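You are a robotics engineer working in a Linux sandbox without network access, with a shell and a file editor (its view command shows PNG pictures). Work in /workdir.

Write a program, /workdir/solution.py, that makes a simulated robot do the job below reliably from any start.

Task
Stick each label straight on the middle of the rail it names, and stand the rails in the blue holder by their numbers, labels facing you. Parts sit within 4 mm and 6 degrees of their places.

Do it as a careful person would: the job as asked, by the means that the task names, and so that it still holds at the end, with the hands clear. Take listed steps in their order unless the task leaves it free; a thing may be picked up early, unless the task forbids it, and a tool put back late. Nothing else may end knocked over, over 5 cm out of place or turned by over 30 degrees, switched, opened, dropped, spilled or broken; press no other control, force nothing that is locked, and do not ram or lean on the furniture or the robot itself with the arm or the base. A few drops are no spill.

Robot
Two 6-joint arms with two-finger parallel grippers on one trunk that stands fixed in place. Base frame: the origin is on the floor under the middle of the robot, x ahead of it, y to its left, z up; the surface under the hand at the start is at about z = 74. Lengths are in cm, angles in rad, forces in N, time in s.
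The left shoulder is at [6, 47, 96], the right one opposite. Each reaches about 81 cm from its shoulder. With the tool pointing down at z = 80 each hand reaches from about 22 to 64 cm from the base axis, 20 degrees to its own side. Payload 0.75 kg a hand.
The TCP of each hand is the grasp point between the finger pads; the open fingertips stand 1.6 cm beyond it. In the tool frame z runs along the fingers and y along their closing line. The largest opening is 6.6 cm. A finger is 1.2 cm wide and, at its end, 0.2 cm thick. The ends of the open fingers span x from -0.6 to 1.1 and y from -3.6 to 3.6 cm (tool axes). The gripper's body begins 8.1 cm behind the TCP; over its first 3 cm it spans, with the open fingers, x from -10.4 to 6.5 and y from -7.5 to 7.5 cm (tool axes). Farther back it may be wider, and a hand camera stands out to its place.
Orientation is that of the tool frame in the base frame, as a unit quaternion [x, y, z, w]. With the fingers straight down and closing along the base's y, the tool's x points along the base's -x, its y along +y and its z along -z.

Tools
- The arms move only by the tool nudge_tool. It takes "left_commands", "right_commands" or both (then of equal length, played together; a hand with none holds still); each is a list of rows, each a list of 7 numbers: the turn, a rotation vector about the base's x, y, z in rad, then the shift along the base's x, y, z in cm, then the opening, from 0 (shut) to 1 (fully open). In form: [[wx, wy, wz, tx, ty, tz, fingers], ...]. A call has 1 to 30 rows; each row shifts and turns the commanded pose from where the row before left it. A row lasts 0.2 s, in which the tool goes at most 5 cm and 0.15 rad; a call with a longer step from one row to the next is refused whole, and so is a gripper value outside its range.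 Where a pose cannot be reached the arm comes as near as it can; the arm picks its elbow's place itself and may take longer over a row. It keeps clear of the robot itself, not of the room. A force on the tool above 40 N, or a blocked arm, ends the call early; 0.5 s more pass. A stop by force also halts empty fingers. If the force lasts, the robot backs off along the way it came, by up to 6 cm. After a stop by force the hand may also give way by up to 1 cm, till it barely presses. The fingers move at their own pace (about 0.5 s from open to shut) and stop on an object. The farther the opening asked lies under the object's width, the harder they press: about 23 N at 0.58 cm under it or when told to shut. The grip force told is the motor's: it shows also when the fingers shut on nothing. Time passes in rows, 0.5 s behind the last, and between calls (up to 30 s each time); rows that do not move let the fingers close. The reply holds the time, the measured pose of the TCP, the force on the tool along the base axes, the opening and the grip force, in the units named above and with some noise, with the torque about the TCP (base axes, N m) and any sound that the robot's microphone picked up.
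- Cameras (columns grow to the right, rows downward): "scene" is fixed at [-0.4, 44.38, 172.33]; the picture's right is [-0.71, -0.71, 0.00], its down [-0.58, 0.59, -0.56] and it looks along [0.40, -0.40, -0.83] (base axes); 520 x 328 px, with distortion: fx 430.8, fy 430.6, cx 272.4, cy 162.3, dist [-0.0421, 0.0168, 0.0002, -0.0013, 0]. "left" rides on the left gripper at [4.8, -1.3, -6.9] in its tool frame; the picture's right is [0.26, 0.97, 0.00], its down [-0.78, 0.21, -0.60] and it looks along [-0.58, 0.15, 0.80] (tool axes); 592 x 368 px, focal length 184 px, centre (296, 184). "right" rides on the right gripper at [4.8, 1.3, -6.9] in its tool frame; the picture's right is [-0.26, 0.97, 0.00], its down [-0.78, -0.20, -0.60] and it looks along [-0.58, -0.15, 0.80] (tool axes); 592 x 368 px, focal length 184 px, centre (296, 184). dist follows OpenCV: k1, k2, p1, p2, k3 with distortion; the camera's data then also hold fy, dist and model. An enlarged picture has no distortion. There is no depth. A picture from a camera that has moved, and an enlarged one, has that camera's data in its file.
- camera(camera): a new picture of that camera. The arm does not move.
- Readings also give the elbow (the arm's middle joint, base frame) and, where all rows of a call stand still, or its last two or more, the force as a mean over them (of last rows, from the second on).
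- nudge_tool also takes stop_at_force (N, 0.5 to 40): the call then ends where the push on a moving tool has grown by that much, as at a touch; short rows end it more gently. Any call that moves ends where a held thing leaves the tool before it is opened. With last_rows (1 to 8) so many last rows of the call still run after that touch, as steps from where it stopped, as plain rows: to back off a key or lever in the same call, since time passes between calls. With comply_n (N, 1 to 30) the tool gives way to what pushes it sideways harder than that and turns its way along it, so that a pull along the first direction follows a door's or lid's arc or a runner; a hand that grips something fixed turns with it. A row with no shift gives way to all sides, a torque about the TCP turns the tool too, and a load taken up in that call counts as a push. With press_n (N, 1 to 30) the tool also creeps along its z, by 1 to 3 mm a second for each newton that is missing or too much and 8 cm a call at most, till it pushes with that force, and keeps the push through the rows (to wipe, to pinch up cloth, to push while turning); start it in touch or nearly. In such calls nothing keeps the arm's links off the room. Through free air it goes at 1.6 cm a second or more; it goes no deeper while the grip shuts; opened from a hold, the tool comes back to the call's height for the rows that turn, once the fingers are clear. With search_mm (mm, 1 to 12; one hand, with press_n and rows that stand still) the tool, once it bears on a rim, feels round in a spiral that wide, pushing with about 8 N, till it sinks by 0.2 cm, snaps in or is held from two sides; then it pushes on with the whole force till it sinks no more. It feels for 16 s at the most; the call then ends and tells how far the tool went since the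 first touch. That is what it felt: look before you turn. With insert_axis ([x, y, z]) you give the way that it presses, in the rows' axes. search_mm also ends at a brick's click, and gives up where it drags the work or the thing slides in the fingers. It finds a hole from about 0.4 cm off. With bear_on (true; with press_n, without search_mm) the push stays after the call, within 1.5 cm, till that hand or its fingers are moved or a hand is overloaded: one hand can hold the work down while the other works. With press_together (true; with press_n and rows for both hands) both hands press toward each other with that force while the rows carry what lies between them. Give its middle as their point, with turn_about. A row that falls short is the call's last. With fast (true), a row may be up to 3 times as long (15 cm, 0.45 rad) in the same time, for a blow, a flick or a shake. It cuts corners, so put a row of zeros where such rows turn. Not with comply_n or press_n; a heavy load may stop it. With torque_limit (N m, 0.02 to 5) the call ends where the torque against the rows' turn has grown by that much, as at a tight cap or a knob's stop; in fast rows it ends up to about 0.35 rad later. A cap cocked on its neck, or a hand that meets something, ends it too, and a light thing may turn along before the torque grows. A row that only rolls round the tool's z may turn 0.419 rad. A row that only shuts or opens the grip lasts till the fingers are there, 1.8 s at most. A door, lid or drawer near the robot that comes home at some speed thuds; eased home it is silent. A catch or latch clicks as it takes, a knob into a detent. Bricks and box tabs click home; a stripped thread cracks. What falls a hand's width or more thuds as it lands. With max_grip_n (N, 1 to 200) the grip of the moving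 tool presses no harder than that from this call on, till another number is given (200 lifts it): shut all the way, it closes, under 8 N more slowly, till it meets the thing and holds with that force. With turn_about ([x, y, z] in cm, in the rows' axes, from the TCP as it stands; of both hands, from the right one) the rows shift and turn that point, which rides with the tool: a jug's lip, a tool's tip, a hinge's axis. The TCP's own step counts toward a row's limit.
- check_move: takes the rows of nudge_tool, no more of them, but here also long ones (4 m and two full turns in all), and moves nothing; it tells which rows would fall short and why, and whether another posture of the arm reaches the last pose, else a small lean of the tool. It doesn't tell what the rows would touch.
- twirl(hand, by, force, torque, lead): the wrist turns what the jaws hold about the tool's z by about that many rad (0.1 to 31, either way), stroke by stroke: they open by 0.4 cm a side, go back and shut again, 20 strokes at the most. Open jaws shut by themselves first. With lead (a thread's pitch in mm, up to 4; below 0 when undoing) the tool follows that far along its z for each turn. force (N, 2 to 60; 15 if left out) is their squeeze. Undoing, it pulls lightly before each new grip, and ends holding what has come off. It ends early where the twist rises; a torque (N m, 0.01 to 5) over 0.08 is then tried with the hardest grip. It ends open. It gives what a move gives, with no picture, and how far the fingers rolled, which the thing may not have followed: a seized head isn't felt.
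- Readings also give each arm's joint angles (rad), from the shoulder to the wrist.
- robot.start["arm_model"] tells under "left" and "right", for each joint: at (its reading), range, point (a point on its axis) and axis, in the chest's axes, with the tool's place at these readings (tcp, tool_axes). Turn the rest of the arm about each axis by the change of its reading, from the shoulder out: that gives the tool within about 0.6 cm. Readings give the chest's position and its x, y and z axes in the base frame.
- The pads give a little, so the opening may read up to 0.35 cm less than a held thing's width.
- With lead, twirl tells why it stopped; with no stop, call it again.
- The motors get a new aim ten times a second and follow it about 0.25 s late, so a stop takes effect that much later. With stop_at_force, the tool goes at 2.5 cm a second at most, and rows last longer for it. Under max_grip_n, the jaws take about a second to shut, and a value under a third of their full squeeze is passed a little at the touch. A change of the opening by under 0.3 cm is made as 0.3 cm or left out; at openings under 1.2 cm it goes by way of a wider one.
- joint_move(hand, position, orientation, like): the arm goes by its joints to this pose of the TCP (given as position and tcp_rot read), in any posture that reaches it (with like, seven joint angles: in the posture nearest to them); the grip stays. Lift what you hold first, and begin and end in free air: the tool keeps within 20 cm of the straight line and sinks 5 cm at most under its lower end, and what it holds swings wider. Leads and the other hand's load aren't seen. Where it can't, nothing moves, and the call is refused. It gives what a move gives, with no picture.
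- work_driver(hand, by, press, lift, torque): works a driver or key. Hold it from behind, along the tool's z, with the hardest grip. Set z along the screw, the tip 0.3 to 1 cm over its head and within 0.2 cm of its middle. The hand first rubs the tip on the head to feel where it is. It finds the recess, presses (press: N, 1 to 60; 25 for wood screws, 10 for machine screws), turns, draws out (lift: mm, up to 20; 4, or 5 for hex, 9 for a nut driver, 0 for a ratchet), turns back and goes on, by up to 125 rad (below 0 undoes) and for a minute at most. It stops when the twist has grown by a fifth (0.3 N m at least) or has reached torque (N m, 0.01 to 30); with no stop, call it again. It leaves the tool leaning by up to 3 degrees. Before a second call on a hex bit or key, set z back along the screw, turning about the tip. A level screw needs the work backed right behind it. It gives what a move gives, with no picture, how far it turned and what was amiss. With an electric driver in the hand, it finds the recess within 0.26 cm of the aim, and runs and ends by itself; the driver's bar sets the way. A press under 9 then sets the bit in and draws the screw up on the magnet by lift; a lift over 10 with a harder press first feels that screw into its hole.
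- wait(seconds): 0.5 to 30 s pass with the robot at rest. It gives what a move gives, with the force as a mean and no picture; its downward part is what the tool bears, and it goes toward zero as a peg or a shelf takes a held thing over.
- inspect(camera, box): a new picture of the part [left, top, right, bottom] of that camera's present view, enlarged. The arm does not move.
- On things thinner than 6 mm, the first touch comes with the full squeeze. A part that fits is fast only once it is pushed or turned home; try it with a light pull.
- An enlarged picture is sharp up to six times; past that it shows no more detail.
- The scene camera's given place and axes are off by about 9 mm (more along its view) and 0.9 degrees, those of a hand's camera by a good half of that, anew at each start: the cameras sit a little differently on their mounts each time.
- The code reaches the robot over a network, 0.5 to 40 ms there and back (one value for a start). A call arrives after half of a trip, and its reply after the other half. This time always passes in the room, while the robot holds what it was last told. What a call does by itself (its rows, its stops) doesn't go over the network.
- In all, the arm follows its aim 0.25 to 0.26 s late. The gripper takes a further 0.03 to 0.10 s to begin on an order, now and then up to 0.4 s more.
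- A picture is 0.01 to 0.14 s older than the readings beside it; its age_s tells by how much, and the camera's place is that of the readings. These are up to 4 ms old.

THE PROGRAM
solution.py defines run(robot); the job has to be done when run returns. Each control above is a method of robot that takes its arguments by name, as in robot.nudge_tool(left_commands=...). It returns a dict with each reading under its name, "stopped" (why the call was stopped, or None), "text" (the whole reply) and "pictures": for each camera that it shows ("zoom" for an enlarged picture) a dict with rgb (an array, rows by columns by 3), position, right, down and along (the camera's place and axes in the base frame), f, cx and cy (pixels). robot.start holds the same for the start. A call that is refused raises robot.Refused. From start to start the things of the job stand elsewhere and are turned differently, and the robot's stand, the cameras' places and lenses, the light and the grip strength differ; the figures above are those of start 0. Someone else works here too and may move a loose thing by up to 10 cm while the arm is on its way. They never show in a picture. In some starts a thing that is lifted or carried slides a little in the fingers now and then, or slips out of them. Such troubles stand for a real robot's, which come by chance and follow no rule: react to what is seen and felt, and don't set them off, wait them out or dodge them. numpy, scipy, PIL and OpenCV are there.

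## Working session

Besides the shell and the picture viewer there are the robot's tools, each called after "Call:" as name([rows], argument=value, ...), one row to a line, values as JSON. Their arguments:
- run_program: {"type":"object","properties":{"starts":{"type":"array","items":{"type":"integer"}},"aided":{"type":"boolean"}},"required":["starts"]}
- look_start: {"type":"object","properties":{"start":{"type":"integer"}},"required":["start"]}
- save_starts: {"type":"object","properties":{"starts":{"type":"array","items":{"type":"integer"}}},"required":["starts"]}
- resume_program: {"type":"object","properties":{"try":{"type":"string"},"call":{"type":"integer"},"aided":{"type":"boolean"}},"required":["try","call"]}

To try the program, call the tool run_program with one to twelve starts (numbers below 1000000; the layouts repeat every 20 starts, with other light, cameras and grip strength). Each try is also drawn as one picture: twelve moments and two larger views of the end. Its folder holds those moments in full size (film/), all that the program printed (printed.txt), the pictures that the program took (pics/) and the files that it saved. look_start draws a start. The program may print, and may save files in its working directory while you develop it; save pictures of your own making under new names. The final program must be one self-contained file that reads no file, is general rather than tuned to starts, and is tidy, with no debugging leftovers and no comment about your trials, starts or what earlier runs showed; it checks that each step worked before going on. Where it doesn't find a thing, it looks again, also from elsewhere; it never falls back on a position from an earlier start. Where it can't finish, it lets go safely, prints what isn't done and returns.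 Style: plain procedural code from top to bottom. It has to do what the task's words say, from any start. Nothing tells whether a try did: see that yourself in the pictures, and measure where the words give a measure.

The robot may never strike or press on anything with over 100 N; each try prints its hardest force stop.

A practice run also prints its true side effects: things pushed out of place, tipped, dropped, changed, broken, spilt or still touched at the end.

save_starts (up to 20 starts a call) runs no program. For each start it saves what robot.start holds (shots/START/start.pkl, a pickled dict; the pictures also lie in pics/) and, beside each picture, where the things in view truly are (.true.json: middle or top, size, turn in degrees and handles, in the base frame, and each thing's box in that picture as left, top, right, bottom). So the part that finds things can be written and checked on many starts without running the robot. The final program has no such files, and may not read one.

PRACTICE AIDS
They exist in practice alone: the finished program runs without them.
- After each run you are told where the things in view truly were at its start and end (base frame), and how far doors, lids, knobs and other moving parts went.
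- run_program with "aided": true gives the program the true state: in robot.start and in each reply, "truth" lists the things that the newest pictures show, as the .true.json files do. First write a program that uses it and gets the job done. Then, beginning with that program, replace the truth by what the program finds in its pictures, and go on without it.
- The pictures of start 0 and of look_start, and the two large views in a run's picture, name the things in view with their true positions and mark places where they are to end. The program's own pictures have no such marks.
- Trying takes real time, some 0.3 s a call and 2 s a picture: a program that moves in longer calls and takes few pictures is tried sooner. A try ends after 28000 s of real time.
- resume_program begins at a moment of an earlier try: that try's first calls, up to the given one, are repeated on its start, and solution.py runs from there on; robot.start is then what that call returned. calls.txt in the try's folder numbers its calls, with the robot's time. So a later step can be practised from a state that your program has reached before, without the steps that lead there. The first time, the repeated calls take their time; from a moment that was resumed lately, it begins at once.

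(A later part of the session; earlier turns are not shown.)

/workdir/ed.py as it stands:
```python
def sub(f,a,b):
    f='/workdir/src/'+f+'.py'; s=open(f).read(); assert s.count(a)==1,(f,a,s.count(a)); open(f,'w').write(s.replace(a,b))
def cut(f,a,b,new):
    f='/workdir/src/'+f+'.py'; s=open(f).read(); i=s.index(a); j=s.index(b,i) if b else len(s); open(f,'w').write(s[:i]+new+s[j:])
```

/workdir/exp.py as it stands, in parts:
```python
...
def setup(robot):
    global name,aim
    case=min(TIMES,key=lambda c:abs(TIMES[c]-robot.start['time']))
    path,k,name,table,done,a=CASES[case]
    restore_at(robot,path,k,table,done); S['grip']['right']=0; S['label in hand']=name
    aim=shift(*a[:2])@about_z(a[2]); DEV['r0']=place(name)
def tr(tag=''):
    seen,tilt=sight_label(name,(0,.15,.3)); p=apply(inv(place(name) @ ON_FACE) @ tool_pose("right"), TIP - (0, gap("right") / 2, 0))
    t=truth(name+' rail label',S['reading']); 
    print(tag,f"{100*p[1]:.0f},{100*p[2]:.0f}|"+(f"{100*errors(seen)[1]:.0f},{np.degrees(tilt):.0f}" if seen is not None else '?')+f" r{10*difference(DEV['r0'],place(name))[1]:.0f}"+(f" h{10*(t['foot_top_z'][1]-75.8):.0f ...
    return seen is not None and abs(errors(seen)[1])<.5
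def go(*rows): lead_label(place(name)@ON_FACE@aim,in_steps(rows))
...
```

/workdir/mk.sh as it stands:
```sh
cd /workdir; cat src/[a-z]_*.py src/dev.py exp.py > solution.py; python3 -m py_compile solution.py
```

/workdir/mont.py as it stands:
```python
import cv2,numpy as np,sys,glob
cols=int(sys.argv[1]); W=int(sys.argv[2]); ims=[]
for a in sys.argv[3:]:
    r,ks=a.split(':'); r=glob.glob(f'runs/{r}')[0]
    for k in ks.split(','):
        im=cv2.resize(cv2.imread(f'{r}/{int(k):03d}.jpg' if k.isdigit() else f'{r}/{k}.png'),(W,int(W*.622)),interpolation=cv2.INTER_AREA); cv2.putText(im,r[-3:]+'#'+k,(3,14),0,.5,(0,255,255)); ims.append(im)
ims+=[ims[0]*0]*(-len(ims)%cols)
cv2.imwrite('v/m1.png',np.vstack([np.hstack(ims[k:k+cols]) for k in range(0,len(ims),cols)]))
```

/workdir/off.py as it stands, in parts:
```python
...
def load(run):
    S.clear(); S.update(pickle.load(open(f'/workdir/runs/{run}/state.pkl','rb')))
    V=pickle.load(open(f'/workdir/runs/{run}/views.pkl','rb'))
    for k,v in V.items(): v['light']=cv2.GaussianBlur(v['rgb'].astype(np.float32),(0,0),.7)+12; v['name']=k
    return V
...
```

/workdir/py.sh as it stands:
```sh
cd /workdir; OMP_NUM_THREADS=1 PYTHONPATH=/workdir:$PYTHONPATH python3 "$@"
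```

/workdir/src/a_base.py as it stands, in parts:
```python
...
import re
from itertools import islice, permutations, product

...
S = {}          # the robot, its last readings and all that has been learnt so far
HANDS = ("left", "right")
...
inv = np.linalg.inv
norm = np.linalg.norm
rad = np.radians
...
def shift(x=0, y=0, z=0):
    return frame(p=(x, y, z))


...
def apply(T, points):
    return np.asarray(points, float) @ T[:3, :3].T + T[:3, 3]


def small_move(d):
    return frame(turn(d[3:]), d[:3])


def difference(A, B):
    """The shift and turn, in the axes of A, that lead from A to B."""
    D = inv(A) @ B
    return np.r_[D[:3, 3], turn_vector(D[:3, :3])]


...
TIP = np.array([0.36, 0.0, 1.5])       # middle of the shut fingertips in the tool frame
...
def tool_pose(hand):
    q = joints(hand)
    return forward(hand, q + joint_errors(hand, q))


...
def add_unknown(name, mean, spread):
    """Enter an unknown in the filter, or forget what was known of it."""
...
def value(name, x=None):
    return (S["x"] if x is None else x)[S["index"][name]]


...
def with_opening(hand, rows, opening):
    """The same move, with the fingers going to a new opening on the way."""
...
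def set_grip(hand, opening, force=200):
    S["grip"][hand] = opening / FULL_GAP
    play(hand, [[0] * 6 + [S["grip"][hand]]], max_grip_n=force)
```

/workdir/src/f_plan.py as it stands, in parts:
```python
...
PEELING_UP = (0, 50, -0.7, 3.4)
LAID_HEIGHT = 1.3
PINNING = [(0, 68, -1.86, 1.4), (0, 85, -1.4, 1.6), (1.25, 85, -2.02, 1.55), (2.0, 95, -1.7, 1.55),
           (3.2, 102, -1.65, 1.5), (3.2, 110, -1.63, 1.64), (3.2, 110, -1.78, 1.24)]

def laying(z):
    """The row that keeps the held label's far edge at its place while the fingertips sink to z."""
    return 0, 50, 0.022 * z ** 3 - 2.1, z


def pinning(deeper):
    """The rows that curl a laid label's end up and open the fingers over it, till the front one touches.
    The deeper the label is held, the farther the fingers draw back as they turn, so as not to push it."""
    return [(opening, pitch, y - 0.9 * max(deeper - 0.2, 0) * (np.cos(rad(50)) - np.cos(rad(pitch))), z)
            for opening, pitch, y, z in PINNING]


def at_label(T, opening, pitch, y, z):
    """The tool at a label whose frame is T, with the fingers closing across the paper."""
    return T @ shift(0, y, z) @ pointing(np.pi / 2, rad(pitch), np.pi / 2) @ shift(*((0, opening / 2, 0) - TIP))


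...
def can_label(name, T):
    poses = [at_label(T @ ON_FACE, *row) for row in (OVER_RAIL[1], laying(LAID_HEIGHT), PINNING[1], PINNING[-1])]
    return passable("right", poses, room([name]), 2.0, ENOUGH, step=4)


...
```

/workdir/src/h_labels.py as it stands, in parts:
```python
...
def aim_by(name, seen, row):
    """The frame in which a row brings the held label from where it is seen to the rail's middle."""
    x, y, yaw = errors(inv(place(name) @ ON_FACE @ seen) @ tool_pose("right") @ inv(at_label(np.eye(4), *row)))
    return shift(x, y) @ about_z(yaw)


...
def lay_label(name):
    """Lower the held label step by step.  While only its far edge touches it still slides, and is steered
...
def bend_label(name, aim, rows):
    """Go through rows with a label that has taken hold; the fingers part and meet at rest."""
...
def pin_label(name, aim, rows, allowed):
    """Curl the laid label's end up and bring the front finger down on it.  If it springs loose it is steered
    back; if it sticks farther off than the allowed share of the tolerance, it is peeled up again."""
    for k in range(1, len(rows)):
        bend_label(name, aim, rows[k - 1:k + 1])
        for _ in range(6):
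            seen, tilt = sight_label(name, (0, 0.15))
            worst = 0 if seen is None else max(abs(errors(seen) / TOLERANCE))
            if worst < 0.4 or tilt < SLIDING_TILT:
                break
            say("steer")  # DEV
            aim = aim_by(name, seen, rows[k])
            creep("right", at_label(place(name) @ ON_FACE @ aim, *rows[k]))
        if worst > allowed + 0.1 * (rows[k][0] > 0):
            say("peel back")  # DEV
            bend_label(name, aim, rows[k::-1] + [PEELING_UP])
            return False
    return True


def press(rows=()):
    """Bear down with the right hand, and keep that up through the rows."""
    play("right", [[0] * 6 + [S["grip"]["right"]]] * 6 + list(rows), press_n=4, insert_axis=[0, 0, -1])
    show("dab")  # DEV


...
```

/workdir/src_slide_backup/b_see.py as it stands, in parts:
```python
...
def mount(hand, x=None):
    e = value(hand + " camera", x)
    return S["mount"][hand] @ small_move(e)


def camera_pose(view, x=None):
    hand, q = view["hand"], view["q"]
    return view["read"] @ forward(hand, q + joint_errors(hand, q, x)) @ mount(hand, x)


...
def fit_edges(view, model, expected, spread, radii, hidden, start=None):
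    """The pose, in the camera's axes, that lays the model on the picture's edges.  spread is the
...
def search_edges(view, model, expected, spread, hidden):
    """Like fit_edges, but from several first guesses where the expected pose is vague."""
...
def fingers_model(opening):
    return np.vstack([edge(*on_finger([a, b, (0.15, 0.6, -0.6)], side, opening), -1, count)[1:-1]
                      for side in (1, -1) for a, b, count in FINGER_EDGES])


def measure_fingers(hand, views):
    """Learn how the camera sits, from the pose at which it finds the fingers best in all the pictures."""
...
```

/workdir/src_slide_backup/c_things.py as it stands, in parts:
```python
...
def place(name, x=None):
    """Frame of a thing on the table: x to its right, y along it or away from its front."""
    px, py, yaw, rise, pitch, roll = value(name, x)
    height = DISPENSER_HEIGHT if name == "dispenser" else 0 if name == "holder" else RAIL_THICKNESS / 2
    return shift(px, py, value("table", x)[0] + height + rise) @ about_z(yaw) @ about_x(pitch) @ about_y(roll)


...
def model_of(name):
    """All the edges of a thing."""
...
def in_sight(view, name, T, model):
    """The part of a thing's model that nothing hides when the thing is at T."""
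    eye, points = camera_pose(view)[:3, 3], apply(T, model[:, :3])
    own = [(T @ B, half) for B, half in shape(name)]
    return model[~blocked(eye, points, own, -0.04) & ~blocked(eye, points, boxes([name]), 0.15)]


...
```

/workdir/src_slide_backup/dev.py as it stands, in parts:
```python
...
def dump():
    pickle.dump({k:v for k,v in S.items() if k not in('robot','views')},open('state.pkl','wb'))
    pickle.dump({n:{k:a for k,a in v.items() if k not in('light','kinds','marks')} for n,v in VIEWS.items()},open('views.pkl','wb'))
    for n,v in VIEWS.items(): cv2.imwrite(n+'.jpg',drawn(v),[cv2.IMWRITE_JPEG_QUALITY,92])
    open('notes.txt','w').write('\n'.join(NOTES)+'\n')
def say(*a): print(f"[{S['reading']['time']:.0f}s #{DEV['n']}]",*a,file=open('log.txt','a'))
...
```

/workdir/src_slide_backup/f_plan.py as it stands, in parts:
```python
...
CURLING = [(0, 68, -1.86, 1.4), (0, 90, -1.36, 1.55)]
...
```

```bash
cd /workdir && cat > an53.py <<'EOF'
from off import *
V=load('105_start194')
for k in (21,45,60,67,69,75,76,78,79,110,150,172):
    v=V[f'{k:03d}']; S['x'][:len(v['x'])]=v['x']; name='oak'; S['where']={name:'table'}
    print(k,v['hand'],np.degrees(value('left')).round(1),value('left camera').round(3),value('table'),end=' ')
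    if k in (67,69,75,76):
        E=inv(camera_pose(v))@place(name)
        f=fit_edges(v,in_sight(v,name,place(name),model_of(name)),E,np.diag(np.square((1,1,1,.04,.04,.04))),(12,8,5,3,2,2),v['hidden'])
        tip=apply(inv(mount(v['hand'])),TIP); print(difference(E,f['pose']),(apply(inv(f['pose']),tip)-apply(inv(E),tip)).round(2),f['share'].round(2),v['q'].round(2),end='')
    print()
for k in range(11,21): print(k,V[f'{k:03d}']['q'].round(2))
EOF
bash py.sh an53.py; grep -E "^0(1[1-9]|20) " runs/105_start194/notes.txt | cut -c2- | tr '\n' ';'
```

```text
21 right [ 0.1 -0.6 -0.2  1.8  1.2 -1.9  0.  -0.1] [ 0.441 -0.58  -0.029  0.001  0.004 -0.007] [73.664] 
45 right [ 0.  -0.7 -0.5  1.8  1.6 -1.9 -0.  -0.1] [ 0.441 -0.566 -0.048  0.001  0.004 -0.007] [73.936] 
60 right [ 0.  -0.7 -0.6  1.8  1.6 -1.9 -0.  -0.1] [ 0.44  -0.565 -0.049  0.001  0.004 -0.007] [73.958] 
67 left [ 0.  -0.8 -0.7  1.8  1.8 -1.9 -0.  -0.1] [ 0.44  -0.559 -0.058  0.001  0.004 -0.007] [74.088] [-0.081 -0.407  0.272  0.013 -0.012  0.   ] [ 0.13  0.46 -0.28] 1.0 [-0.55  0.96  1.01 -0.3   1.65  2.66]
69 left [-0.  -0.8 -0.6  1.8  1.7 -2.  -0.  -0.1] [ 0.434 -0.559 -0.064  0.     0.004 -0.006] [74.086] [-0.036 -0.32   0.266  0.011 -0.01   0.004] [ 0.05  0.34 -0.27] 0.98 [-0.55  0.99  1.03 -0.3   1.58  2.67]
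75 left [-0.1 -0.9 -0.6  1.8  1.7 -2.   0.  -0.1] [ 0.428 -0.553 -0.07   0.001  0.004 -0.006] [74.086] [ 0.118  1.372  0.127  0.009 -0.004  0.011] [-0.11 -1.33 -0.11] 1.0 [-0.83  0.48  1.93  0.77  0.51 -1.46]
76 left [-0.1 -0.8 -0.5  1.8  1.7 -2.   0.  -0.5] [ 0.43  -0.552 -0.087  0.     0.004 -0.006] [74.073] [ 0.004 -0.019  0.035  0.005 -0.004  0.005] [ 0.    0.03 -0.04] 1.0 [-0.81  0.56  1.89  0.85  0.47 -1.53]
78 left [-0.1 -0.8 -0.5  1.8  1.6 -2.   0.  -0.6] [ 0.429 -0.549 -0.09   0.001  0.004 -0.006] [74.07] 
79 left [-0.1 -0.8 -0.5  1.8  1.7 -2.1 -0.  -0.6] [ 0.461 -0.541 -0.089  0.001  0.003 -0.005] [74.069] 
110 left [-0.2 -0.7 -0.5  1.9  1.7 -2.2  0.1 -0.6] [ 0.505 -0.554 -0.15  -0.001  0.002 -0.005] [74.063] 
150 right [-0.3 -0.8 -0.3  1.9  1.5 -2.2  0.2 -0.7] [ 0.517 -0.506 -0.234 -0.001  0.002 -0.004] [74.059] 
172 right [-0.3 -0.8 -0.3  1.9  1.5 -2.2  0.2 -0.7] [ 0.536 -0.48  -0.275 -0.001  0.002 -0.005] [74.107] 
11 [-0.88  0.21  1.3  -0.01  1.67 -0.53]
12 [-0.88  0.21  1.3  -0.01  1.67 -0.53]
13 [-0.87  0.46  1.   -0.04  1.72  0.69]
14 [-0.87  0.46  1.   -0.04  1.72  0.69]
15 [-0.42 -0.03  1.69  0.    1.47  1.15]
16 [-0.42 -0.03  1.69  0.    1.47  1.15]
17 [-0.62  0.    1.66  0.11  1.25 -0.39]
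18 [-0.62  0.    1.66  0.11  1.24 -0.39]
19 [-0.   -0.29  1.88 -0.    1.59 -0.  ]
20 [-0.   -0.29  1.88 -0.    1.59 -0.  ]
11 fingers NO 36 0.46;13 fingers NO 40 0.48;15 fingers NO 52 0.67;17 fingers NO 35 0.42;19 fingers NO 41 0.53;12 grey NO 107 0.88;12 grey NO 109 0.88;12 oak NO 142 0.89;12 oak NO 144 0.90;12 white NO 214 0.95;12 walnut NO 241 0.97;12 walnut NO 240 0.96;14 holder NO 396 0.87;14 holder NO 321 0.74;14 holder NO 335 0.71;14 holder NO 395 0.87;14 grey NO 173 0.96;14 grey NO 173 0.96;14 oak NO 201 0.99;14 oak NO 200 0.98;14 walnut NO 201 0.90;14 walnut NO 200 0.89;16 oak NO 180 1.00;16 oak NO 180 1.00;16 white NO 197 0.98;16 white NO 197 0.98;16 walnut NO 221 0.99;16 walnut NO 221 0.99;18 holder NO 486 0.99;18 holder NO 393 0.83;18 holder NO 486 0.99;18 grey NO 99 1.00;18 grey NO 98 1.00;18 oak NO 99 0.76;18 oak NO 99 0.76;18 white NO 185 1.00;18 white NO 185 1.00;18 walnut NO 159 1.00;18 walnut NO 159 1.00;20 oak NO 183 0.90;20 oak NO 185 0.91;20 white NO 191 1.00;20 white NO 191 1.00;20 walnut NO 191 0.99;20 walnut NO 197 0.99;12 holder ok 93 0.97;14 white NO 12 1.00;
```

```bash
cd /workdir && sed -n '1,/^def fit_edges/p;/^def fingers_model/,$p' src/b_see.py; for d in runs/0[5-9]*/ runs/105*/; do [ -f $d/notes.txt ] && n=$(grep -c "fingers NO" $d/notes.txt) && [ $n -gt 2 ] && echo -n "${d:5} $n; "; done; python3 mont.py 3 600 105*194:11,15,19
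```

```text
# ---------------------------------------------------------------- edges in pictures

FINGER_EDGES = [((0.83, 0.16, 1.6), (1.67, 1.9, -2.5), 20), ((0.85, 0.01, 1.5), (-0.124, 0, 1.47), 8),
                ((-0.124, 0, 1.47), (-1.718, 0.434, -2.995), 20)]
FINGER_HULLS = [[(0.85, 0, 1.55), (0.83, 0.16, 1.6), (-0.15, 0, 1.5), (1.67, 1.9, -2.5), (1.65, 0.4, -2.5),
                 (-3.05, 0.8, -6.7), (-3.05, 3, -6.7), (2.05, 2.8, -4.5)],
                [(1.65, 0.4, -2.5), (1.75, 2.4, -2.7), (2.65, 0.5, -3.6), (2.65, 2.4, -3.6), (2.95, 0.6, -4.4),
                 (2.95, 2.5, -4.4), (2.75, 0.7, -6), (2.75, 2.7, -6), (-1.25, 0.7, -6.7), (-1.25, 3, -6.7)]]


def camera_frame(picture):
    U, _, V = np.linalg.svd(np.stack([picture["right"], picture["down"], picture["along"]], 1))
    return frame(U @ V, picture["position"])


def look(hand, box=None):
    """A picture of the hand's camera, or an enlarged part of its view."""
    if box is None:
        picture = S["robot"].camera(camera=hand)["pictures"][hand]
    else:
        picture = S["robot"].inspect(camera=hand, box=[int(v) for v in box])["pictures"]["zoom"]
    q = joints(hand)
    view = dict(picture, hand=hand, q=q, gap=gap(hand),
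                read=camera_frame(picture) @ inv(S["mount"][hand]) @ inv(forward(hand, q)),
                light=cv2.GaussianBlur(picture["rgb"].astype(np.float32), (0, 0), 0.7) + 12)
    view["hidden"] = finger_mask(view)
    log_view(view)  # DEV
    return view


def mount(hand, x=None):
    e = value(hand + " camera", x)
    return S["mount"][hand] @ small_move(e)


def camera_pose(view, x=None):
    hand, q = view["hand"], view["q"]
    return view["read"] @ forward(hand, q + joint_errors(hand, q, x)) @ mount(hand, x)


def pixels(view, points):
    """Where points given in the camera's axes appear."""
    depth = np.maximum(points[..., 2:], 0.5)
    return view["f"] * points[..., :2] / depth + [view["cx"] - 0.5, view["cy"] - 0.5]


def sample(image, uv, outside=None):
    uv = uv.astype(np.float32)
    border = cv2.BORDER_REPLICATE if outside is None else cv2.BORDER_CONSTANT
    return cv2.remap(image, uv[..., 0], uv[..., 1], cv2.INTER_LINEAR, borderMode=border, borderValue=outside or 0)


def on_finger(points, side, opening):
    return (np.array(points, float) + [0, opening / 2, 0]) * [1, side, 1]


def cover(view, mask, points, grow=0):
    """Paint the outline of points given in the camera's axes into a mask."""
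    hull = cv2.convexHull(np.clip(pixels(view, points), -20000, 20000).astype(np.int32))
    cv2.fillConvexPoly(mask, hull, 1)
    if grow:
        cv2.polylines(mask, [hull], True, 1, int(2 * grow * view["f"] / 184) + 1)


def finger_mask(view):
    mask = np.zeros(view["rgb"].shape[:2], np.uint8)
    for side in (1, -1):
        for hull in FINGER_HULLS:
            cover(view, mask, apply(inv(mount(view["hand"])), on_finger(hull, side, view["gap"])), 2.5)
    return mask


def edge(a, b, inside, sign, count):
    """Points on an edge; each row: place, direction, way to the inside, +1 / -1 / 0 for a
    brighter / darker / unknown inside."""
    a, b = np.array(a, float), np.array(b, float)
    along = unit(b - a)
    inward = unit(inside - a - ((inside - a) @ along) * along)
    return np.array([np.r_[a + (b - a) * (k + 0.5) / count, along, inward, sign] for k in range(count)])


def outline(corners, sign, spacing=0.25, sides=(0, 1, 2, 3)):
    C = np.array(corners, float)
    return np.vstack([edge(C[k], C[(k + 1) % 4], C.mean(0), sign, max(2, int(norm(C[k] - C[(k + 1) % 4]) / spacing)))
                      for k in sides])


def rectangle(x0, x1, y0, y1, z=0):
    return [(x0, y0, z), (x1, y0, z), (x1, y1, z), (x0, y1, z)]


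def moved(model, T):
    return np.c_[apply(T, model[:, :3]), model[:, 3:6] @ T[:3, :3].T, model[:, 6:9] @ T[:3, :3].T, model[:, 9]]


def find_edges(view, model, T, radius, hidden):
    """The strongest edge across each model point: its place, normal, weight, and if it's in sight."""
    points = apply(T, model[:, :3])
    uv = pixels(view, points)
    along = pixels(view, apply(T, model[:, :3] + 0.01 * model[:, 3:6])) - uv
    along /= norm(along, axis=1)[:, None] + 1e-9
    normal = np.c_[-along[:, 1], along[:, 0]]
    inward = pixels(view, apply(T, model[:, :3] + 0.01 * model[:, 6:9])) - uv
    normal *= np.where((inward * normal).sum(1) < 0, -1, 1)[:, None]
    s = np.arange(-radius - 1, radius + 1.01, 0.5)
    across = uv[:, None] + s[None, :, None] * normal[:, None]
    profile = np.mean([sample(view["light"], across + k * along[:, None]) for k in (-3, -1.5, 0, 1.5, 3)], axis=0)
    slope, s = (profile[:, 4:] - profile[:, :-4]) / profile.mean(1, keepdims=True), s[2:-2]
    greenness = slope @ np.float32((-0.5, 1, -0.5))
    strength = np.where(model[:, 9:] * slope.mean(2) < 0, 0, np.sqrt((slope ** 2).mean(2) + 1.5 * greenness ** 2))
    low, mid, high = strength[:, :-2], strength[:, 1:-1], strength[:, 2:]
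    peaks = np.sqrt(mid) * (mid >= np.maximum(low, high)) * (1 - 0.4 * (s[1:-1] / radius) ** 2)
    best = (np.arange(len(model)), peaks.argmax(1))
    low, mid, high = low[best], mid[best], high[best]
    offset = s[1:-1][best[1]] + 0.25 * np.clip((low - high) / np.minimum(low - 2 * mid + high, -1e-6), -1, 1)
    found = uv + offset[:, None] * normal
    size = np.array(view["rgb"].shape[1::-1])
    seen = (uv > 2).all(1) & (uv < size - 3).all(1) & (points[:, 2] > 1)
    if hidden is not None:
        seen &= sample(hidden, np.stack([uv, found], 1)).max(1) == 0
    return found, normal, seen * (peaks[best] > 0) * np.clip((mid - 0.025) / 0.08, 0, 1), seen


def fit_edges(view, model, expected, spread, radii, hidden, start=None):
def fingers_model(opening):
    return np.vstack([edge(*on_finger([a, b, (0.15, 0.6, -0.6)], side, opening), -1, count)[1:-1]
                      for side in (1, -1) for a, b, count in FINGER_EDGES])


def measure_fingers(hand, views):
    """Learn how the camera sits, from the pose at which it finds the fingers best in all the pictures."""
    def pose_of(x):
        return inv(mount(hand, x))

    def fits_near(T):
        spread = np.diag(np.repeat((0.03, 0.003), 3) ** 2)
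        return [fit_edges(view, fingers_model(view["gap"]), T, spread, (3, 2), None) for view in views]

    expected, H = sensitivity(pose_of, [hand + " camera"], S["x"])
    found = [search_edges(view, fingers_model(view["gap"]), expected, H @ S["P"] @ H.T, None)["pose"] for view in views]
    best = max(found, key=lambda T: sum(fit["count"] for fit in fits_near(T)))
    add_unknown(hand + " camera", difference(S["mount"][hand], inv(best)), np.repeat((0.05, 0.005), 3))
    for view in views:
        measure(view, fingers_model(view["gap"]), pose_of, [hand + " camera"], None, (0.015, 0.002), (50, 0.7))
105_start194/ 5; 
```

View /workdir/v/m1.png

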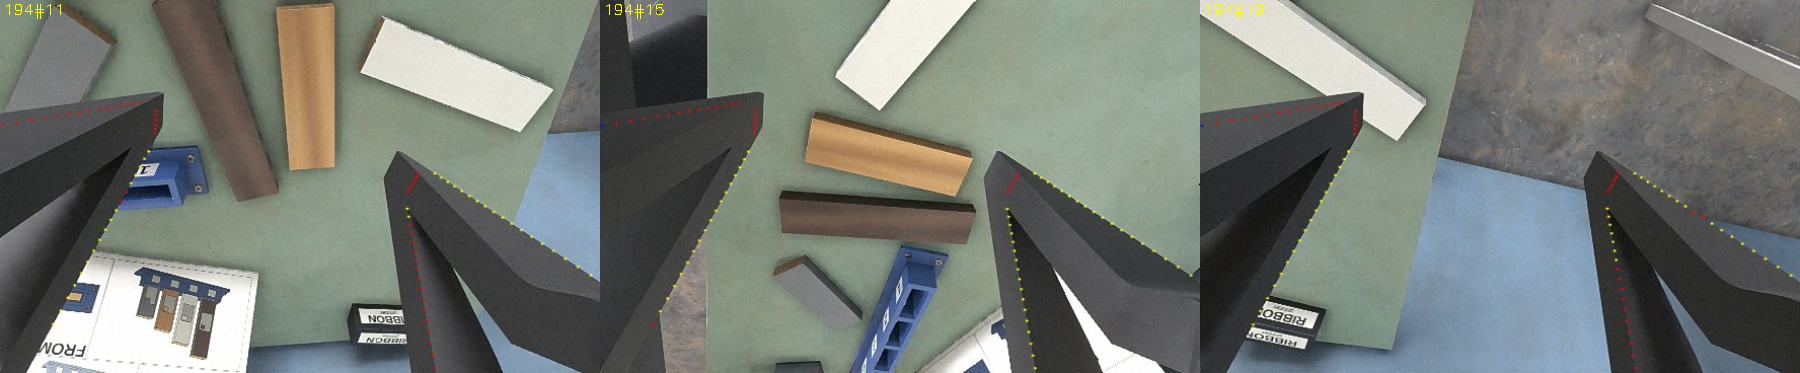

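```bash
cd /workdir && cat > e2.py <<'EOF'
from ed import *
sub('b_see','''    found = [search_edges(view, fingers_model(view["gap"]), expected, H @ S["P"] @ H.T, None)["pose"] for view in views]
''','''    found = [search_edges(view, fingers_model(view["gap"]), shift(z=z) @ expected, H @ S["P"] @ H.T, None)["pose"]
             for view in views for z in (0, -1.2, 1.2)]
''')
EOF
python3 e2.py; cat > an54.py <<'EOF'
from off import *
E=[]
for d in sorted(glob.glob('runs/105*'))[:4]:
    V=load(d[5:])
    for hand,ks in (('right',range(1,10,2)),('left',range(11,20,2))):
        old=value(hand+' camera').copy(); add_unknown(hand + " camera", np.zeros(6), [0.3, 0.3, 0.7, 0.008, 0.008, 0.008]); t=time.time()
        measure_fingers(hand,[V[f'{k:03d}'] for k in ks]); print(d[-3:],hand,old[:3].round(2),value(hand+' camera')[:3].round(2),[n[-4:] for n in NOTES[-5:]],round(time.time()-t,1))
for d in glob.glob('runs/0[5-9]*/state.pkl')+glob.glob('runs/105*/state.pkl'):
    s=pickle.load(open(d,'rb'))
    if 'index' in s: E+=[tuple(s['x'][s['index'][h+' camera']][:3].round(1)) for h in HANDS]
E=np.array(list(set(E))); print(len(E),E.std(0),np.abs(E).max(0))
# stress: shift the nominal mount
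rng=np.random.default_rng(1); bad=0
for k in range(16):
    V=load(sorted(glob.glob('runs/105*'))[k%8][5:]); hand='right'; M=mount(hand); e=rng.normal(size=3); e=e/norm(e)*3.3*np.array((.3,.3,.7))
    S['mount'][hand]=M@inv(small_move(np.r_[e,rng.normal(size=3)*.008])); add_unknown(hand + " camera", np.zeros(6), [0.3, 0.3, 0.7, 0.008, 0.008, 0.008])
    measure_fingers(hand,[V[f'{k:03d}'] for k in range(1,10,2)]); r=norm(difference(M,mount(hand))[:3])
    if r>.15: print('bad',e,r)
EOF
bash py.sh an54.py
```

```text
186 right [0.27 0.34 0.12] [0.3  0.34 0.11] ['0.86', '0.81', '0.95', '0.81', '0.88'] 3.0
186 left [0.24 0.57 0.21] [0.25 0.58 0.21] ['0.96', '0.95', '0.95', '1.00', '1.00'] 1.7
193 right [-0.1   0.04  0.13] [-0.09  0.05  0.13] ['0.85', '0.99', '0.96', '0.98', '0.98'] 1.2
193 left [-0.12  0.52 -0.87] [-0.12  0.53 -0.87] ['0.93', '0.92', '0.89', '0.95', '1.00'] 2.1
194 right [0.09 0.53 0.32] [0.11 0.54 0.3 ] ['0.90', '0.95', '0.90', '1.00', '1.00'] 1.3
194 left [ 0.57 -0.44 -0.3 ] [ 0.69 -0.07 -1.11] ['0.96', '0.96', '0.88', '1.00', '0.98'] 3.1
195 right [-0.44  0.03  1.65] [-0.42  0.02  1.63] ['0.92', '0.85', '0.83', '0.99', '1.00'] 2.7
195 left [ 0.31 -0.15 -0.08] [ 0.28 -0.15 -0.08] ['0.99', '0.90', '0.85', '1.00', '1.00'] 1.7
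111 [0.277 0.31  0.596] [0.7 0.9 1.7]
bad [ 0.866 -0.455 -0.36 ] 1.4950153340199874
bad [0.526 0.789 0.663] 0.8546841698474801
bad [ 0.681  0.523 -1.15 ] 0.7820119031682625
bad [ 0.945  0.277 -0.239] 0.44745588193230745
```

```bash
cd /workdir && cat > e2.py <<'EOF'
from ed import *
sub('b_see','''    found = [search_edges(view, fingers_model(view["gap"]), shift(z=z) @ expected, H @ S["P"] @ H.T, None)["pose"]
             for view in views for z in (0, -1.2, 1.2)]
''','''    found = [search_edges(view, fingers_model(view["gap"]), shift(*off) @ expected, H @ S["P"] @ H.T, None)["pose"]
             for view, off in zip(cycle(views), product((0, -0.6, 0.6), (0, -0.6, 0.6), (0, -0.7, 0.7, -1.4, 1.4, 0)))]
''')
sub('a_base','import islice','import cycle, islice')
EOF
python3 e2.py; sed -i 's/\[:4\]:/[2:3]:/; s/range(16)/range(32)/' an54.py; bash py.sh an54.py
```

```text
194 right [0.09 0.53 0.32] [0.11 0.54 0.3 ] ['0.90', '0.95', '0.90', '1.00', '1.00'] 9.0
194 left [ 0.57 -0.44 -0.3 ] [ 0.68 -0.07 -1.11] ['0.96', '0.96', '0.88', '1.00', '0.98'] 10.0
111 [0.277 0.31  0.596] [0.7 0.9 1.7]
```

```bash
cd /workdir && cat > e2.py <<'EOF'
from ed import *
sub('b_see','(0, -0.7, 0.7, -1.4, 1.4, 0)','(0, -1.2, 1.2)')
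EOF
python3 e2.py; bash py.sh an54.py; cat exp_rel.py - > exp.py <<'EOF'
def run(robot):
    global aim
    setup(robot); last=laying(1.2)
    for rep in range(10):
        rows=[last,*pinning(aim[1,3])][:7]
        for k in range(1,len(rows)):
            bend_label(name,aim,rows[k-1:k+1])
            if k>1 and not tr(): dump(); return
        bend_label(name, aim, rows[::-1] + [PEELING_UP]); print()
        aim,last=lay_label(name); print(f'a{aim[1,3]:.1f}',end='')
EOF
sed -i 's/+f" f{S\[.reading.\]\[.right_ft_force.\]\[2\]:.0f}"//' exp.py; bash mk.sh
```

```text
194 right [0.09 0.53 0.32] [0.1  0.54 0.3 ] ['0.90', '0.95', '0.89', '1.00', '1.00'] 4.8
194 left [ 0.57 -0.44 -0.3 ] [ 0.66 -0.07 -1.11] ['0.96', '0.96', '0.88', '1.00', '0.98'] 5.0
111 [0.277 0.31  0.596] [0.7 0.9 1.7]
```

Call:
resume_program(try="096_start192", call=750, aided=true)

```text
start 192: the program crashed; ended at 1014 s after 214 calls; force stops 0; side effects: lb label walnut is still touched; picture: runs/108_start192/film.png
truly, at the start (base frame, cm): walnut rail middle [32.8, 8.7, 74.9], turned -90.0 degrees; walnut rail label middle [45.3, -49.6, 81.6], turned -104.0 degrees; white rail middle [32.9, 30.7, 74.9], turned -104.0 degrees; white rail label middle [48.3, -38.0, 81.6], turned -104.0 degrees; oak rail middle [40.4, 16.8, 74.9], turned -93.0 degrees; oak rail label middle [43.8, -55.4, 81.6], turned -104.0 degrees; grey rail middle [26.6, -9.0, 74.9], turned 176.0 degrees; grey rail label middle [46.8, -43.8, 81.6], turned -104.0 degrees; labelling leaflet middle [70.6, -9.1, 87.3], turned -107.0 degrees; ribbon box middle [80.0, 29.0, 76.5], turned -100.0 degrees
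truly, at the end (base frame, cm): walnut rail middle [32.5, -8.4, 74.9], turned 0.0 degrees; walnut rail label middle [32.4, -8.6, 77.0], turned 180.0 degrees; white rail middle [47.1, -9.3, 85.3], turned 90.0 degrees; white rail label middle [46.1, -9.2, 85.5], turned -90.0 degrees; oak rail middle [47.1, -16.7, 83.8], turned -90.0 degrees; oak rail label middle [46.1, -16.5, 83.6], turned -90.0 degrees; grey rail middle [47.0, -23.9, 82.3], turned -90.0 degrees; grey rail label middle [46.1, -23.8, 82.2], turned -90.0 degrees; labelling leaflet middle [70.6, -9.1, 87.3], turned -107.0 degrees
 -124,140|-2,0 r0 h20 t0; -180,134|-3,0 r1 h20 t4; -154,147|-8,0 r1 h31 t38; -149,150|-2,0 r0 h32 t39; -138,169|1,0 r0 h34 t44;
a1.1 -75,167|1,3 r-19 h34 t34; -82,157|-6,2 r-23 h33 t32; -98,165|-1,6 r-27 h36 t47; -125,155|-2,6 r-27 h36 t45; -132,175|-3,5 r-27 h37 t47;
a1.2 -61,179|0,7 r-33 h36 t38; -124,168|-26,7 r-33 h35 t33; -121,191|-37,10 r-33 h36 t39; -103,182|-43,7 r-37 h36 t41; -135,199|-34,5 r-38 h37 t48;Traceback (most recent call last):
  File "<frozen runpy>", line 203, in _run_module_as_main
  File "<frozen runpy>", line 88, in _run_code
  File "solution.py", line 2089, in run
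    bend_label(name, aim, rows[::-1] + [PEELING_UP]); print()
    ~~~~~~~~~~^^^^^^^^^^^^^^^^^^^^^^^^^^^^^^^^^^^^^^
  File "solution.py", line 1805, in bend_label
    lead_label(place(name) @ ON_FACE @ aim, in_steps([a, b]))
    ~~~~~~~~~~^^^^^^^^^^^^^^^^^^^^^^^^^^^^^^^^^^^^^^^^^^^^^^^
  File "solution.py", line 1621, in lead_label
    if slide("right", at_label(T, *row), within=within, step=step, opening=row[0]):
       ~~~~~^^^^^^^^^^^^^^^^^^^^^^^^^^^^^^^^^^^^^^^^^^^^^^^^^^^^^^^^^^^^^^^^^^^^^^
  File "solution.py", line 305, in slide
    raise Trouble(f"the {hand} arm can't reach")
<run_path>.Trouble: the right arm can't reach
```

```bash
cd /workdir && cat > e2.py <<'EOF'
from ed import *
cut('f_plan','PINNING = [','def laying','''CURLING = [(0, 68, -1.86, 1.4), (0, 85, -1.4, 1.55), (3.2, 85, -3.0, 1.41)]
PINNING = [(3.2, 98, -3.05, 1.45), (3.2, 110, -3.1, 1.55), (3.2, 110, -3.2, 1.24)]


''')
cut('f_plan','def pinning','def at_label','''def pinning(deeper):
    """The rows that curl a laid label's end up, open the fingers and tip them till the front one touches.
    The deeper the label is held, the farther the fingers draw back as they turn, so as not to push it."""
    return [(opening, pitch, y - 0.9 * max(deeper - 0.2, 0) * (np.cos(rad(50)) - np.cos(rad(pitch))), z)
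            for opening, pitch, y, z in CURLING + PINNING]


''')
sub('f_plan','PINNING[1], PINNING[-1])]','CURLING[1], PINNING[-1])]')
sub('h_labels','''        if worst > allowed + 0.1 * (rows[k][0] > 0):
            say("peel back")  # DEV
            bend_label(name, aim, rows[k::-1] + [PEELING_UP])
            return False
''','''        if worst > allowed + 0.3 * (rows[k][0] > 0):
            say("peel back")  # DEV
            bend_label(name, aim, rows[k::-1] + [PEELING_UP])
            return False
        if rows[k][0] > rows[k - 1][0]:
            aim = aim_by(name, np.eye(4), rows[k])
''')
EOF
python3 e2.py; cat exp_rel.py - > exp.py <<'EOF'
def run(robot):
    global aim
    setup(robot); rows=[laying(1.2),*pinning(aim[1,3])]
    for k in range(1,len(rows)):
        bend_label(name,aim,rows[k-1:k+1])
        if k>1: tr()
        if rows[k][0] > rows[k - 1][0]: aim = aim_by(name, np.eye(4), rows[k])
    back = tool_pose("right")[:3, 1] * (PINNING[-1][0] - 6.4) / 2
    press(with_opening("right", [[0, 0, 0, *back, 0]], 6.4)); tr()
EOF
bash mk.sh
```

```text
(no output)
```

Call:
resume_program(try="096_start192", call=750, aided=true)

```text
start 192: the program ran to its end; ended at 874 s after 29 calls; force stops 0; side effects: lb label walnut is still touched; picture: runs/109_start192/film.png
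truly, at the start (base frame, cm): walnut rail middle [32.8, 8.7, 74.9], turned -90.0 degrees; walnut rail label middle [45.3, -49.6, 81.6], turned -104.0 degrees; white rail middle [32.9, 30.7, 74.9], turned -104.0 degrees; white rail label middle [48.3, -38.0, 81.6], turned -104.0 degrees; oak rail middle [40.4, 16.8, 74.9], turned -93.0 degrees; oak rail label middle [43.8, -55.4, 81.6], turned -104.0 degrees; grey rail middle [26.6, -9.0, 74.9], turned 176.0 degrees; grey rail label middle [46.8, -43.8, 81.6], turned -104.0 degrees; labelling leaflet middle [70.6, -9.1, 87.3], turned -107.0 degrees; ribbon box middle [80.0, 29.0, 76.5], turned -100.0 degrees
truly, at the end (base frame, cm): walnut rail middle [32.8, -12.0, 74.9], turned 0.0 degrees; walnut rail label middle [32.8, -12.0, 75.8], turned -179.0 degrees; white rail middle [47.1, -9.3, 85.3], turned 90.0 degrees; white rail label middle [46.1, -9.2, 85.5], turned -90.0 degrees; oak rail middle [47.1, -16.7, 83.8], turned -90.0 degrees; oak rail label middle [46.1, -16.5, 83.6], turned -90.0 degrees; grey rail middle [47.0, -23.9, 82.3], turned -90.0 degrees; grey rail label middle [46.1, -23.8, 82.2], turned -90.0 degrees; labelling leaflet middle [70.6, -9.1, 87.3], turned -107.0 degrees; part label dispenser middle [50.1, -47.7, 77.7], turned -104.0 degrees
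 -112,135|4,0 r-0 h20 t0 f-2; -240,118|5,0 r-4 h21 t23 f-3; -242,145|7,6 r-4 h22 t21 f-4; -244,161|16,1 r-5 h1 t0 f-4; -275,130|1,4 r-3 h1 t0 f3; -612,238|21,0 r1 h1 t0 f6;
```

Call:
resume_program(try="105_start193", call=143, aided=true)

```text
start 193: the program crashed; ended at 219 s after 19 calls; force stops 0; side effects: lb label grey is still touched; picture: runs/110_start193/film.png
truly, at the start (base frame, cm): walnut rail middle [45.9, 2.1, 74.9], turned -90.0 degrees; walnut rail label middle [49.4, -55.0, 81.6], turned -70.0 degrees; white rail middle [57.2, 26.4, 74.9], turned -118.0 degrees; white rail label middle [45.3, -43.8, 81.6], turned -70.0 degrees; oak rail middle [34.2, 14.1, 74.9], turned 77.0 degrees; oak rail label middle [51.5, -60.7, 81.6], turned -70.0 degrees; grey rail middle [39.1, -6.4, 74.9], turned -85.0 degrees; grey rail label middle [47.4, -49.4, 81.6], turned -70.0 degrees
truly, at the end (base frame, cm): walnut rail middle [45.9, 2.1, 74.9], turned -90.0 degrees; walnut rail label middle [49.4, -55.0, 81.5], turned -70.0 degrees; white rail middle [57.2, 26.4, 74.9], turned -118.0 degrees; white rail label middle [45.3, -43.8, 81.5], turned -70.0 degrees; oak rail middle [34.2, 14.1, 74.9], turned 77.0 degrees; oak rail label middle [51.5, -60.7, 81.5], turned -70.0 degrees; grey rail middle [37.7, -17.9, 74.9], turned -179.0 degrees; grey rail label middle [37.7, -18.4, 77.1], turned 180.0 degrees; part label dispenser middle [52.3, -50.8, 77.7], turned -70.0 degrees; labelling leaflet middle [74.7, -9.7, 87.3], turned -85.0 degrees
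 -107,163|-3,0 r-0 h28 t19 f-3; -210,146|25,22 r-5 h25 t24 f-3; -220,146|35,13 r-5 h25 t22 f-3;Traceback (most recent call last):
  File "<frozen runpy>", line 203, in _run_module_as_main
  File "<frozen runpy>", line 88, in _run_code
  File "solution.py", line 2087, in run
    bend_label(name,aim,rows[k-1:k+1])
    ~~~~~~~~~~^^^^^^^^^^^^^^^^^^^^^^^^
  File "solution.py", line 1805, in bend_label
    lead_label(place(name) @ ON_FACE @ aim, in_steps([a, b]))
    ~~~~~~~~~~^^^^^^^^^^^^^^^^^^^^^^^^^^^^^^^^^^^^^^^^^^^^^^^
  File "solution.py", line 1621, in lead_label
    if slide("right", at_label(T, *row), within=within, step=step, opening=row[0]):
       ~~~~~^^^^^^^^^^^^^^^^^^^^^^^^^^^^^^^^^^^^^^^^^^^^^^^^^^^^^^^^^^^^^^^^^^^^^^
  File "solution.py", line 305, in slide
    raise Trouble(f"the {hand} arm can't reach")
<run_path>.Trouble: the right arm can't reach
```

Call:
resume_program(try="096_start181", call=142, aided=true)

```text
start 181: the program ran to its end; ended at 227 s after 29 calls; force stops 0; side effects: lb label grey is still touched; picture: runs/111_start181/film.png
truly, at the start (base frame, cm): walnut rail middle [38.5, -2.7, 74.9], turned -75.0 degrees; walnut rail label middle [25.1, -53.8, 81.6], turned -116.0 degrees; white rail middle [42.3, 23.5, 74.9], turned 79.0 degrees; white rail label middle [30.2, -43.0, 81.6], turned -116.0 degrees; oak rail middle [32.8, 8.7, 74.9], turned -95.0 degrees; oak rail label middle [22.5, -59.2, 81.6], turned -116.0 degrees; grey rail middle [26.2, -26.7, 74.9], turned -3.0 degrees; grey rail label middle [27.6, -48.4, 81.6], turned -116.0 degrees
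truly, at the end (base frame, cm): walnut rail middle [38.5, -2.7, 74.9], turned -75.0 degrees; walnut rail label middle [25.1, -53.8, 81.6], turned -116.0 degrees; white rail middle [42.3, 23.5, 74.9], turned 79.0 degrees; white rail label middle [30.2, -43.0, 81.6], turned -116.0 degrees; oak rail middle [32.8, 8.7, 74.9], turned -95.0 degrees; oak rail label middle [22.5, -59.3, 81.6], turned -116.0 degrees; grey rail middle [30.4, -20.8, 74.9], turned 166.0 degrees; grey rail label middle [30.4, -20.8, 75.8], turned 166.0 degrees; part label dispenser middle [30.1, -52.9, 77.7], turned -116.0 degrees; labelling leaflet middle [67.6, -30.3, 87.3], turned -98.0 degrees
 -110,153|0,0 r-0 h23 t6 f-5; -234,140|-2,0 r-4 h22 t24 f-3; -241,137|-3,1 r-4 h23 t23 f-4; -247,158|4,4 r-4 h1 t0 f-4; -265,132|-2,5 r-3 h1 t0 f3; -612,220|2,0 r3 h1 t0 f5;
```

```bash
cd /workdir && cat exp_rel.py - > exp.py <<'EOF'
def run(robot):
    setup(robot); rows=[laying(1.2),*pinning(aim[1,3])][:3]
    f=1.7-1.35*aim[1,3]; y=-1.05-aim[1,3]
    go(laying(1.2),*[(0,p,y-f*np.cos(rad(p)),f*np.sin(rad(p))+up) for p,up in ((68,.15),(85,0))]); tr()
    set_grip('right',6.6); tr()
    S['robot'].wait(seconds=1); tr()
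EOF
bash mk.sh
```

```text
(no output)
```

Call:
resume_program(try="105_start193", call=143, aided=true)

```text
start 193: the program ran to its end; ended at 218 s after 16 calls; force stops 0; side effects: none; picture: runs/112_start193/film.png
truly, at the start (base frame, cm): walnut rail middle [45.9, 2.1, 74.9], turned -90.0 degrees; walnut rail label middle [49.4, -55.0, 81.6], turned -70.0 degrees; white rail middle [57.2, 26.4, 74.9], turned -118.0 degrees; white rail label middle [45.3, -43.8, 81.6], turned -70.0 degrees; oak rail middle [34.2, 14.1, 74.9], turned 77.0 degrees; oak rail label middle [51.5, -60.7, 81.6], turned -70.0 degrees; grey rail middle [39.1, -6.4, 74.9], turned -85.0 degrees; grey rail label middle [47.4, -49.4, 81.6], turned -70.0 degrees
truly, at the end (base frame, cm): walnut rail middle [45.9, 2.1, 74.9], turned -90.0 degrees; walnut rail label middle [49.4, -55.0, 81.5], turned -70.0 degrees; white rail middle [57.2, 26.4, 74.9], turned -118.0 degrees; white rail label middle [45.3, -43.8, 81.5], turned -70.0 degrees; oak rail middle [34.2, 14.1, 74.9], turned 77.0 degrees; oak rail label middle [51.5, -60.7, 81.5], turned -70.0 degrees; grey rail middle [37.7, -17.5, 74.9], turned -179.0 degrees; grey rail label middle [37.6, -17.7, 75.9], turned -180.0 degrees; part label dispenser middle [52.3, -50.8, 77.7], turned -70.0 degrees; labelling leaflet middle [74.7, -9.7, 87.3], turned -85.0 degrees
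 -106,100|9,0 r-1 h21 t1 f-3; -345,70|16,2 r-9 h2 t1 f-4; -344,70|17,1 r-9 h2 t1 f-4;
```

Call:
resume_program(try="105_start186", call=148, aided=true)

```text
start 186: the program ran to its end; ended at 218 s after 16 calls; force stops 0; side effects: none; picture: runs/113_start186/film.png
truly, at the start (base frame, cm): walnut rail middle [36.2, 4.9, 74.9], turned -90.0 degrees; walnut rail label middle [29.7, -52.8, 81.6], turned -85.0 degrees; white rail middle [36.4, 28.5, 74.9], turned -61.0 degrees; white rail label middle [28.6, -40.8, 81.6], turned -85.0 degrees; oak rail middle [37.9, 14.4, 74.9], turned -82.0 degrees; oak rail label middle [30.2, -58.8, 81.6], turned -85.0 degrees; grey rail middle [29.2, -8.7, 74.9], turned -91.0 degrees; grey rail label middle [29.1, -46.8, 81.6], turned -85.0 degrees; labelling leaflet middle [64.7, -21.0, 87.3], turned -89.0 degrees; ribbon box middle [75.0, 24.0, 76.5], turned -100.0 degrees
truly, at the end (base frame, cm): walnut rail middle [36.2, 4.9, 74.9], turned -90.0 degrees; walnut rail label middle [29.7, -52.8, 81.5], turned -85.0 degrees; white rail middle [36.4, 28.5, 74.9], turned -61.0 degrees; white rail label middle [28.6, -40.8, 81.5], turned -85.0 degrees; oak rail middle [37.9, 14.4, 74.9], turned -82.0 degrees; oak rail label middle [30.2, -58.8, 81.5], turned -85.0 degrees; grey rail middle [28.0, -17.2, 74.9], turned -179.0 degrees; grey rail label middle [28.1, -17.4, 75.8], turned -179.0 degrees; part label dispenser middle [33.5, -49.4, 77.7], turned -85.0 degrees; labelling leaflet middle [64.7, -21.0, 87.3], turned -89.0 degrees
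 -87,136|21,0 r-2 h20 t0 f-1; -356,106|21,0 r-8 h1 t0 f-2; -355,106|21,1 r-9 h1 t0 f-2;
```

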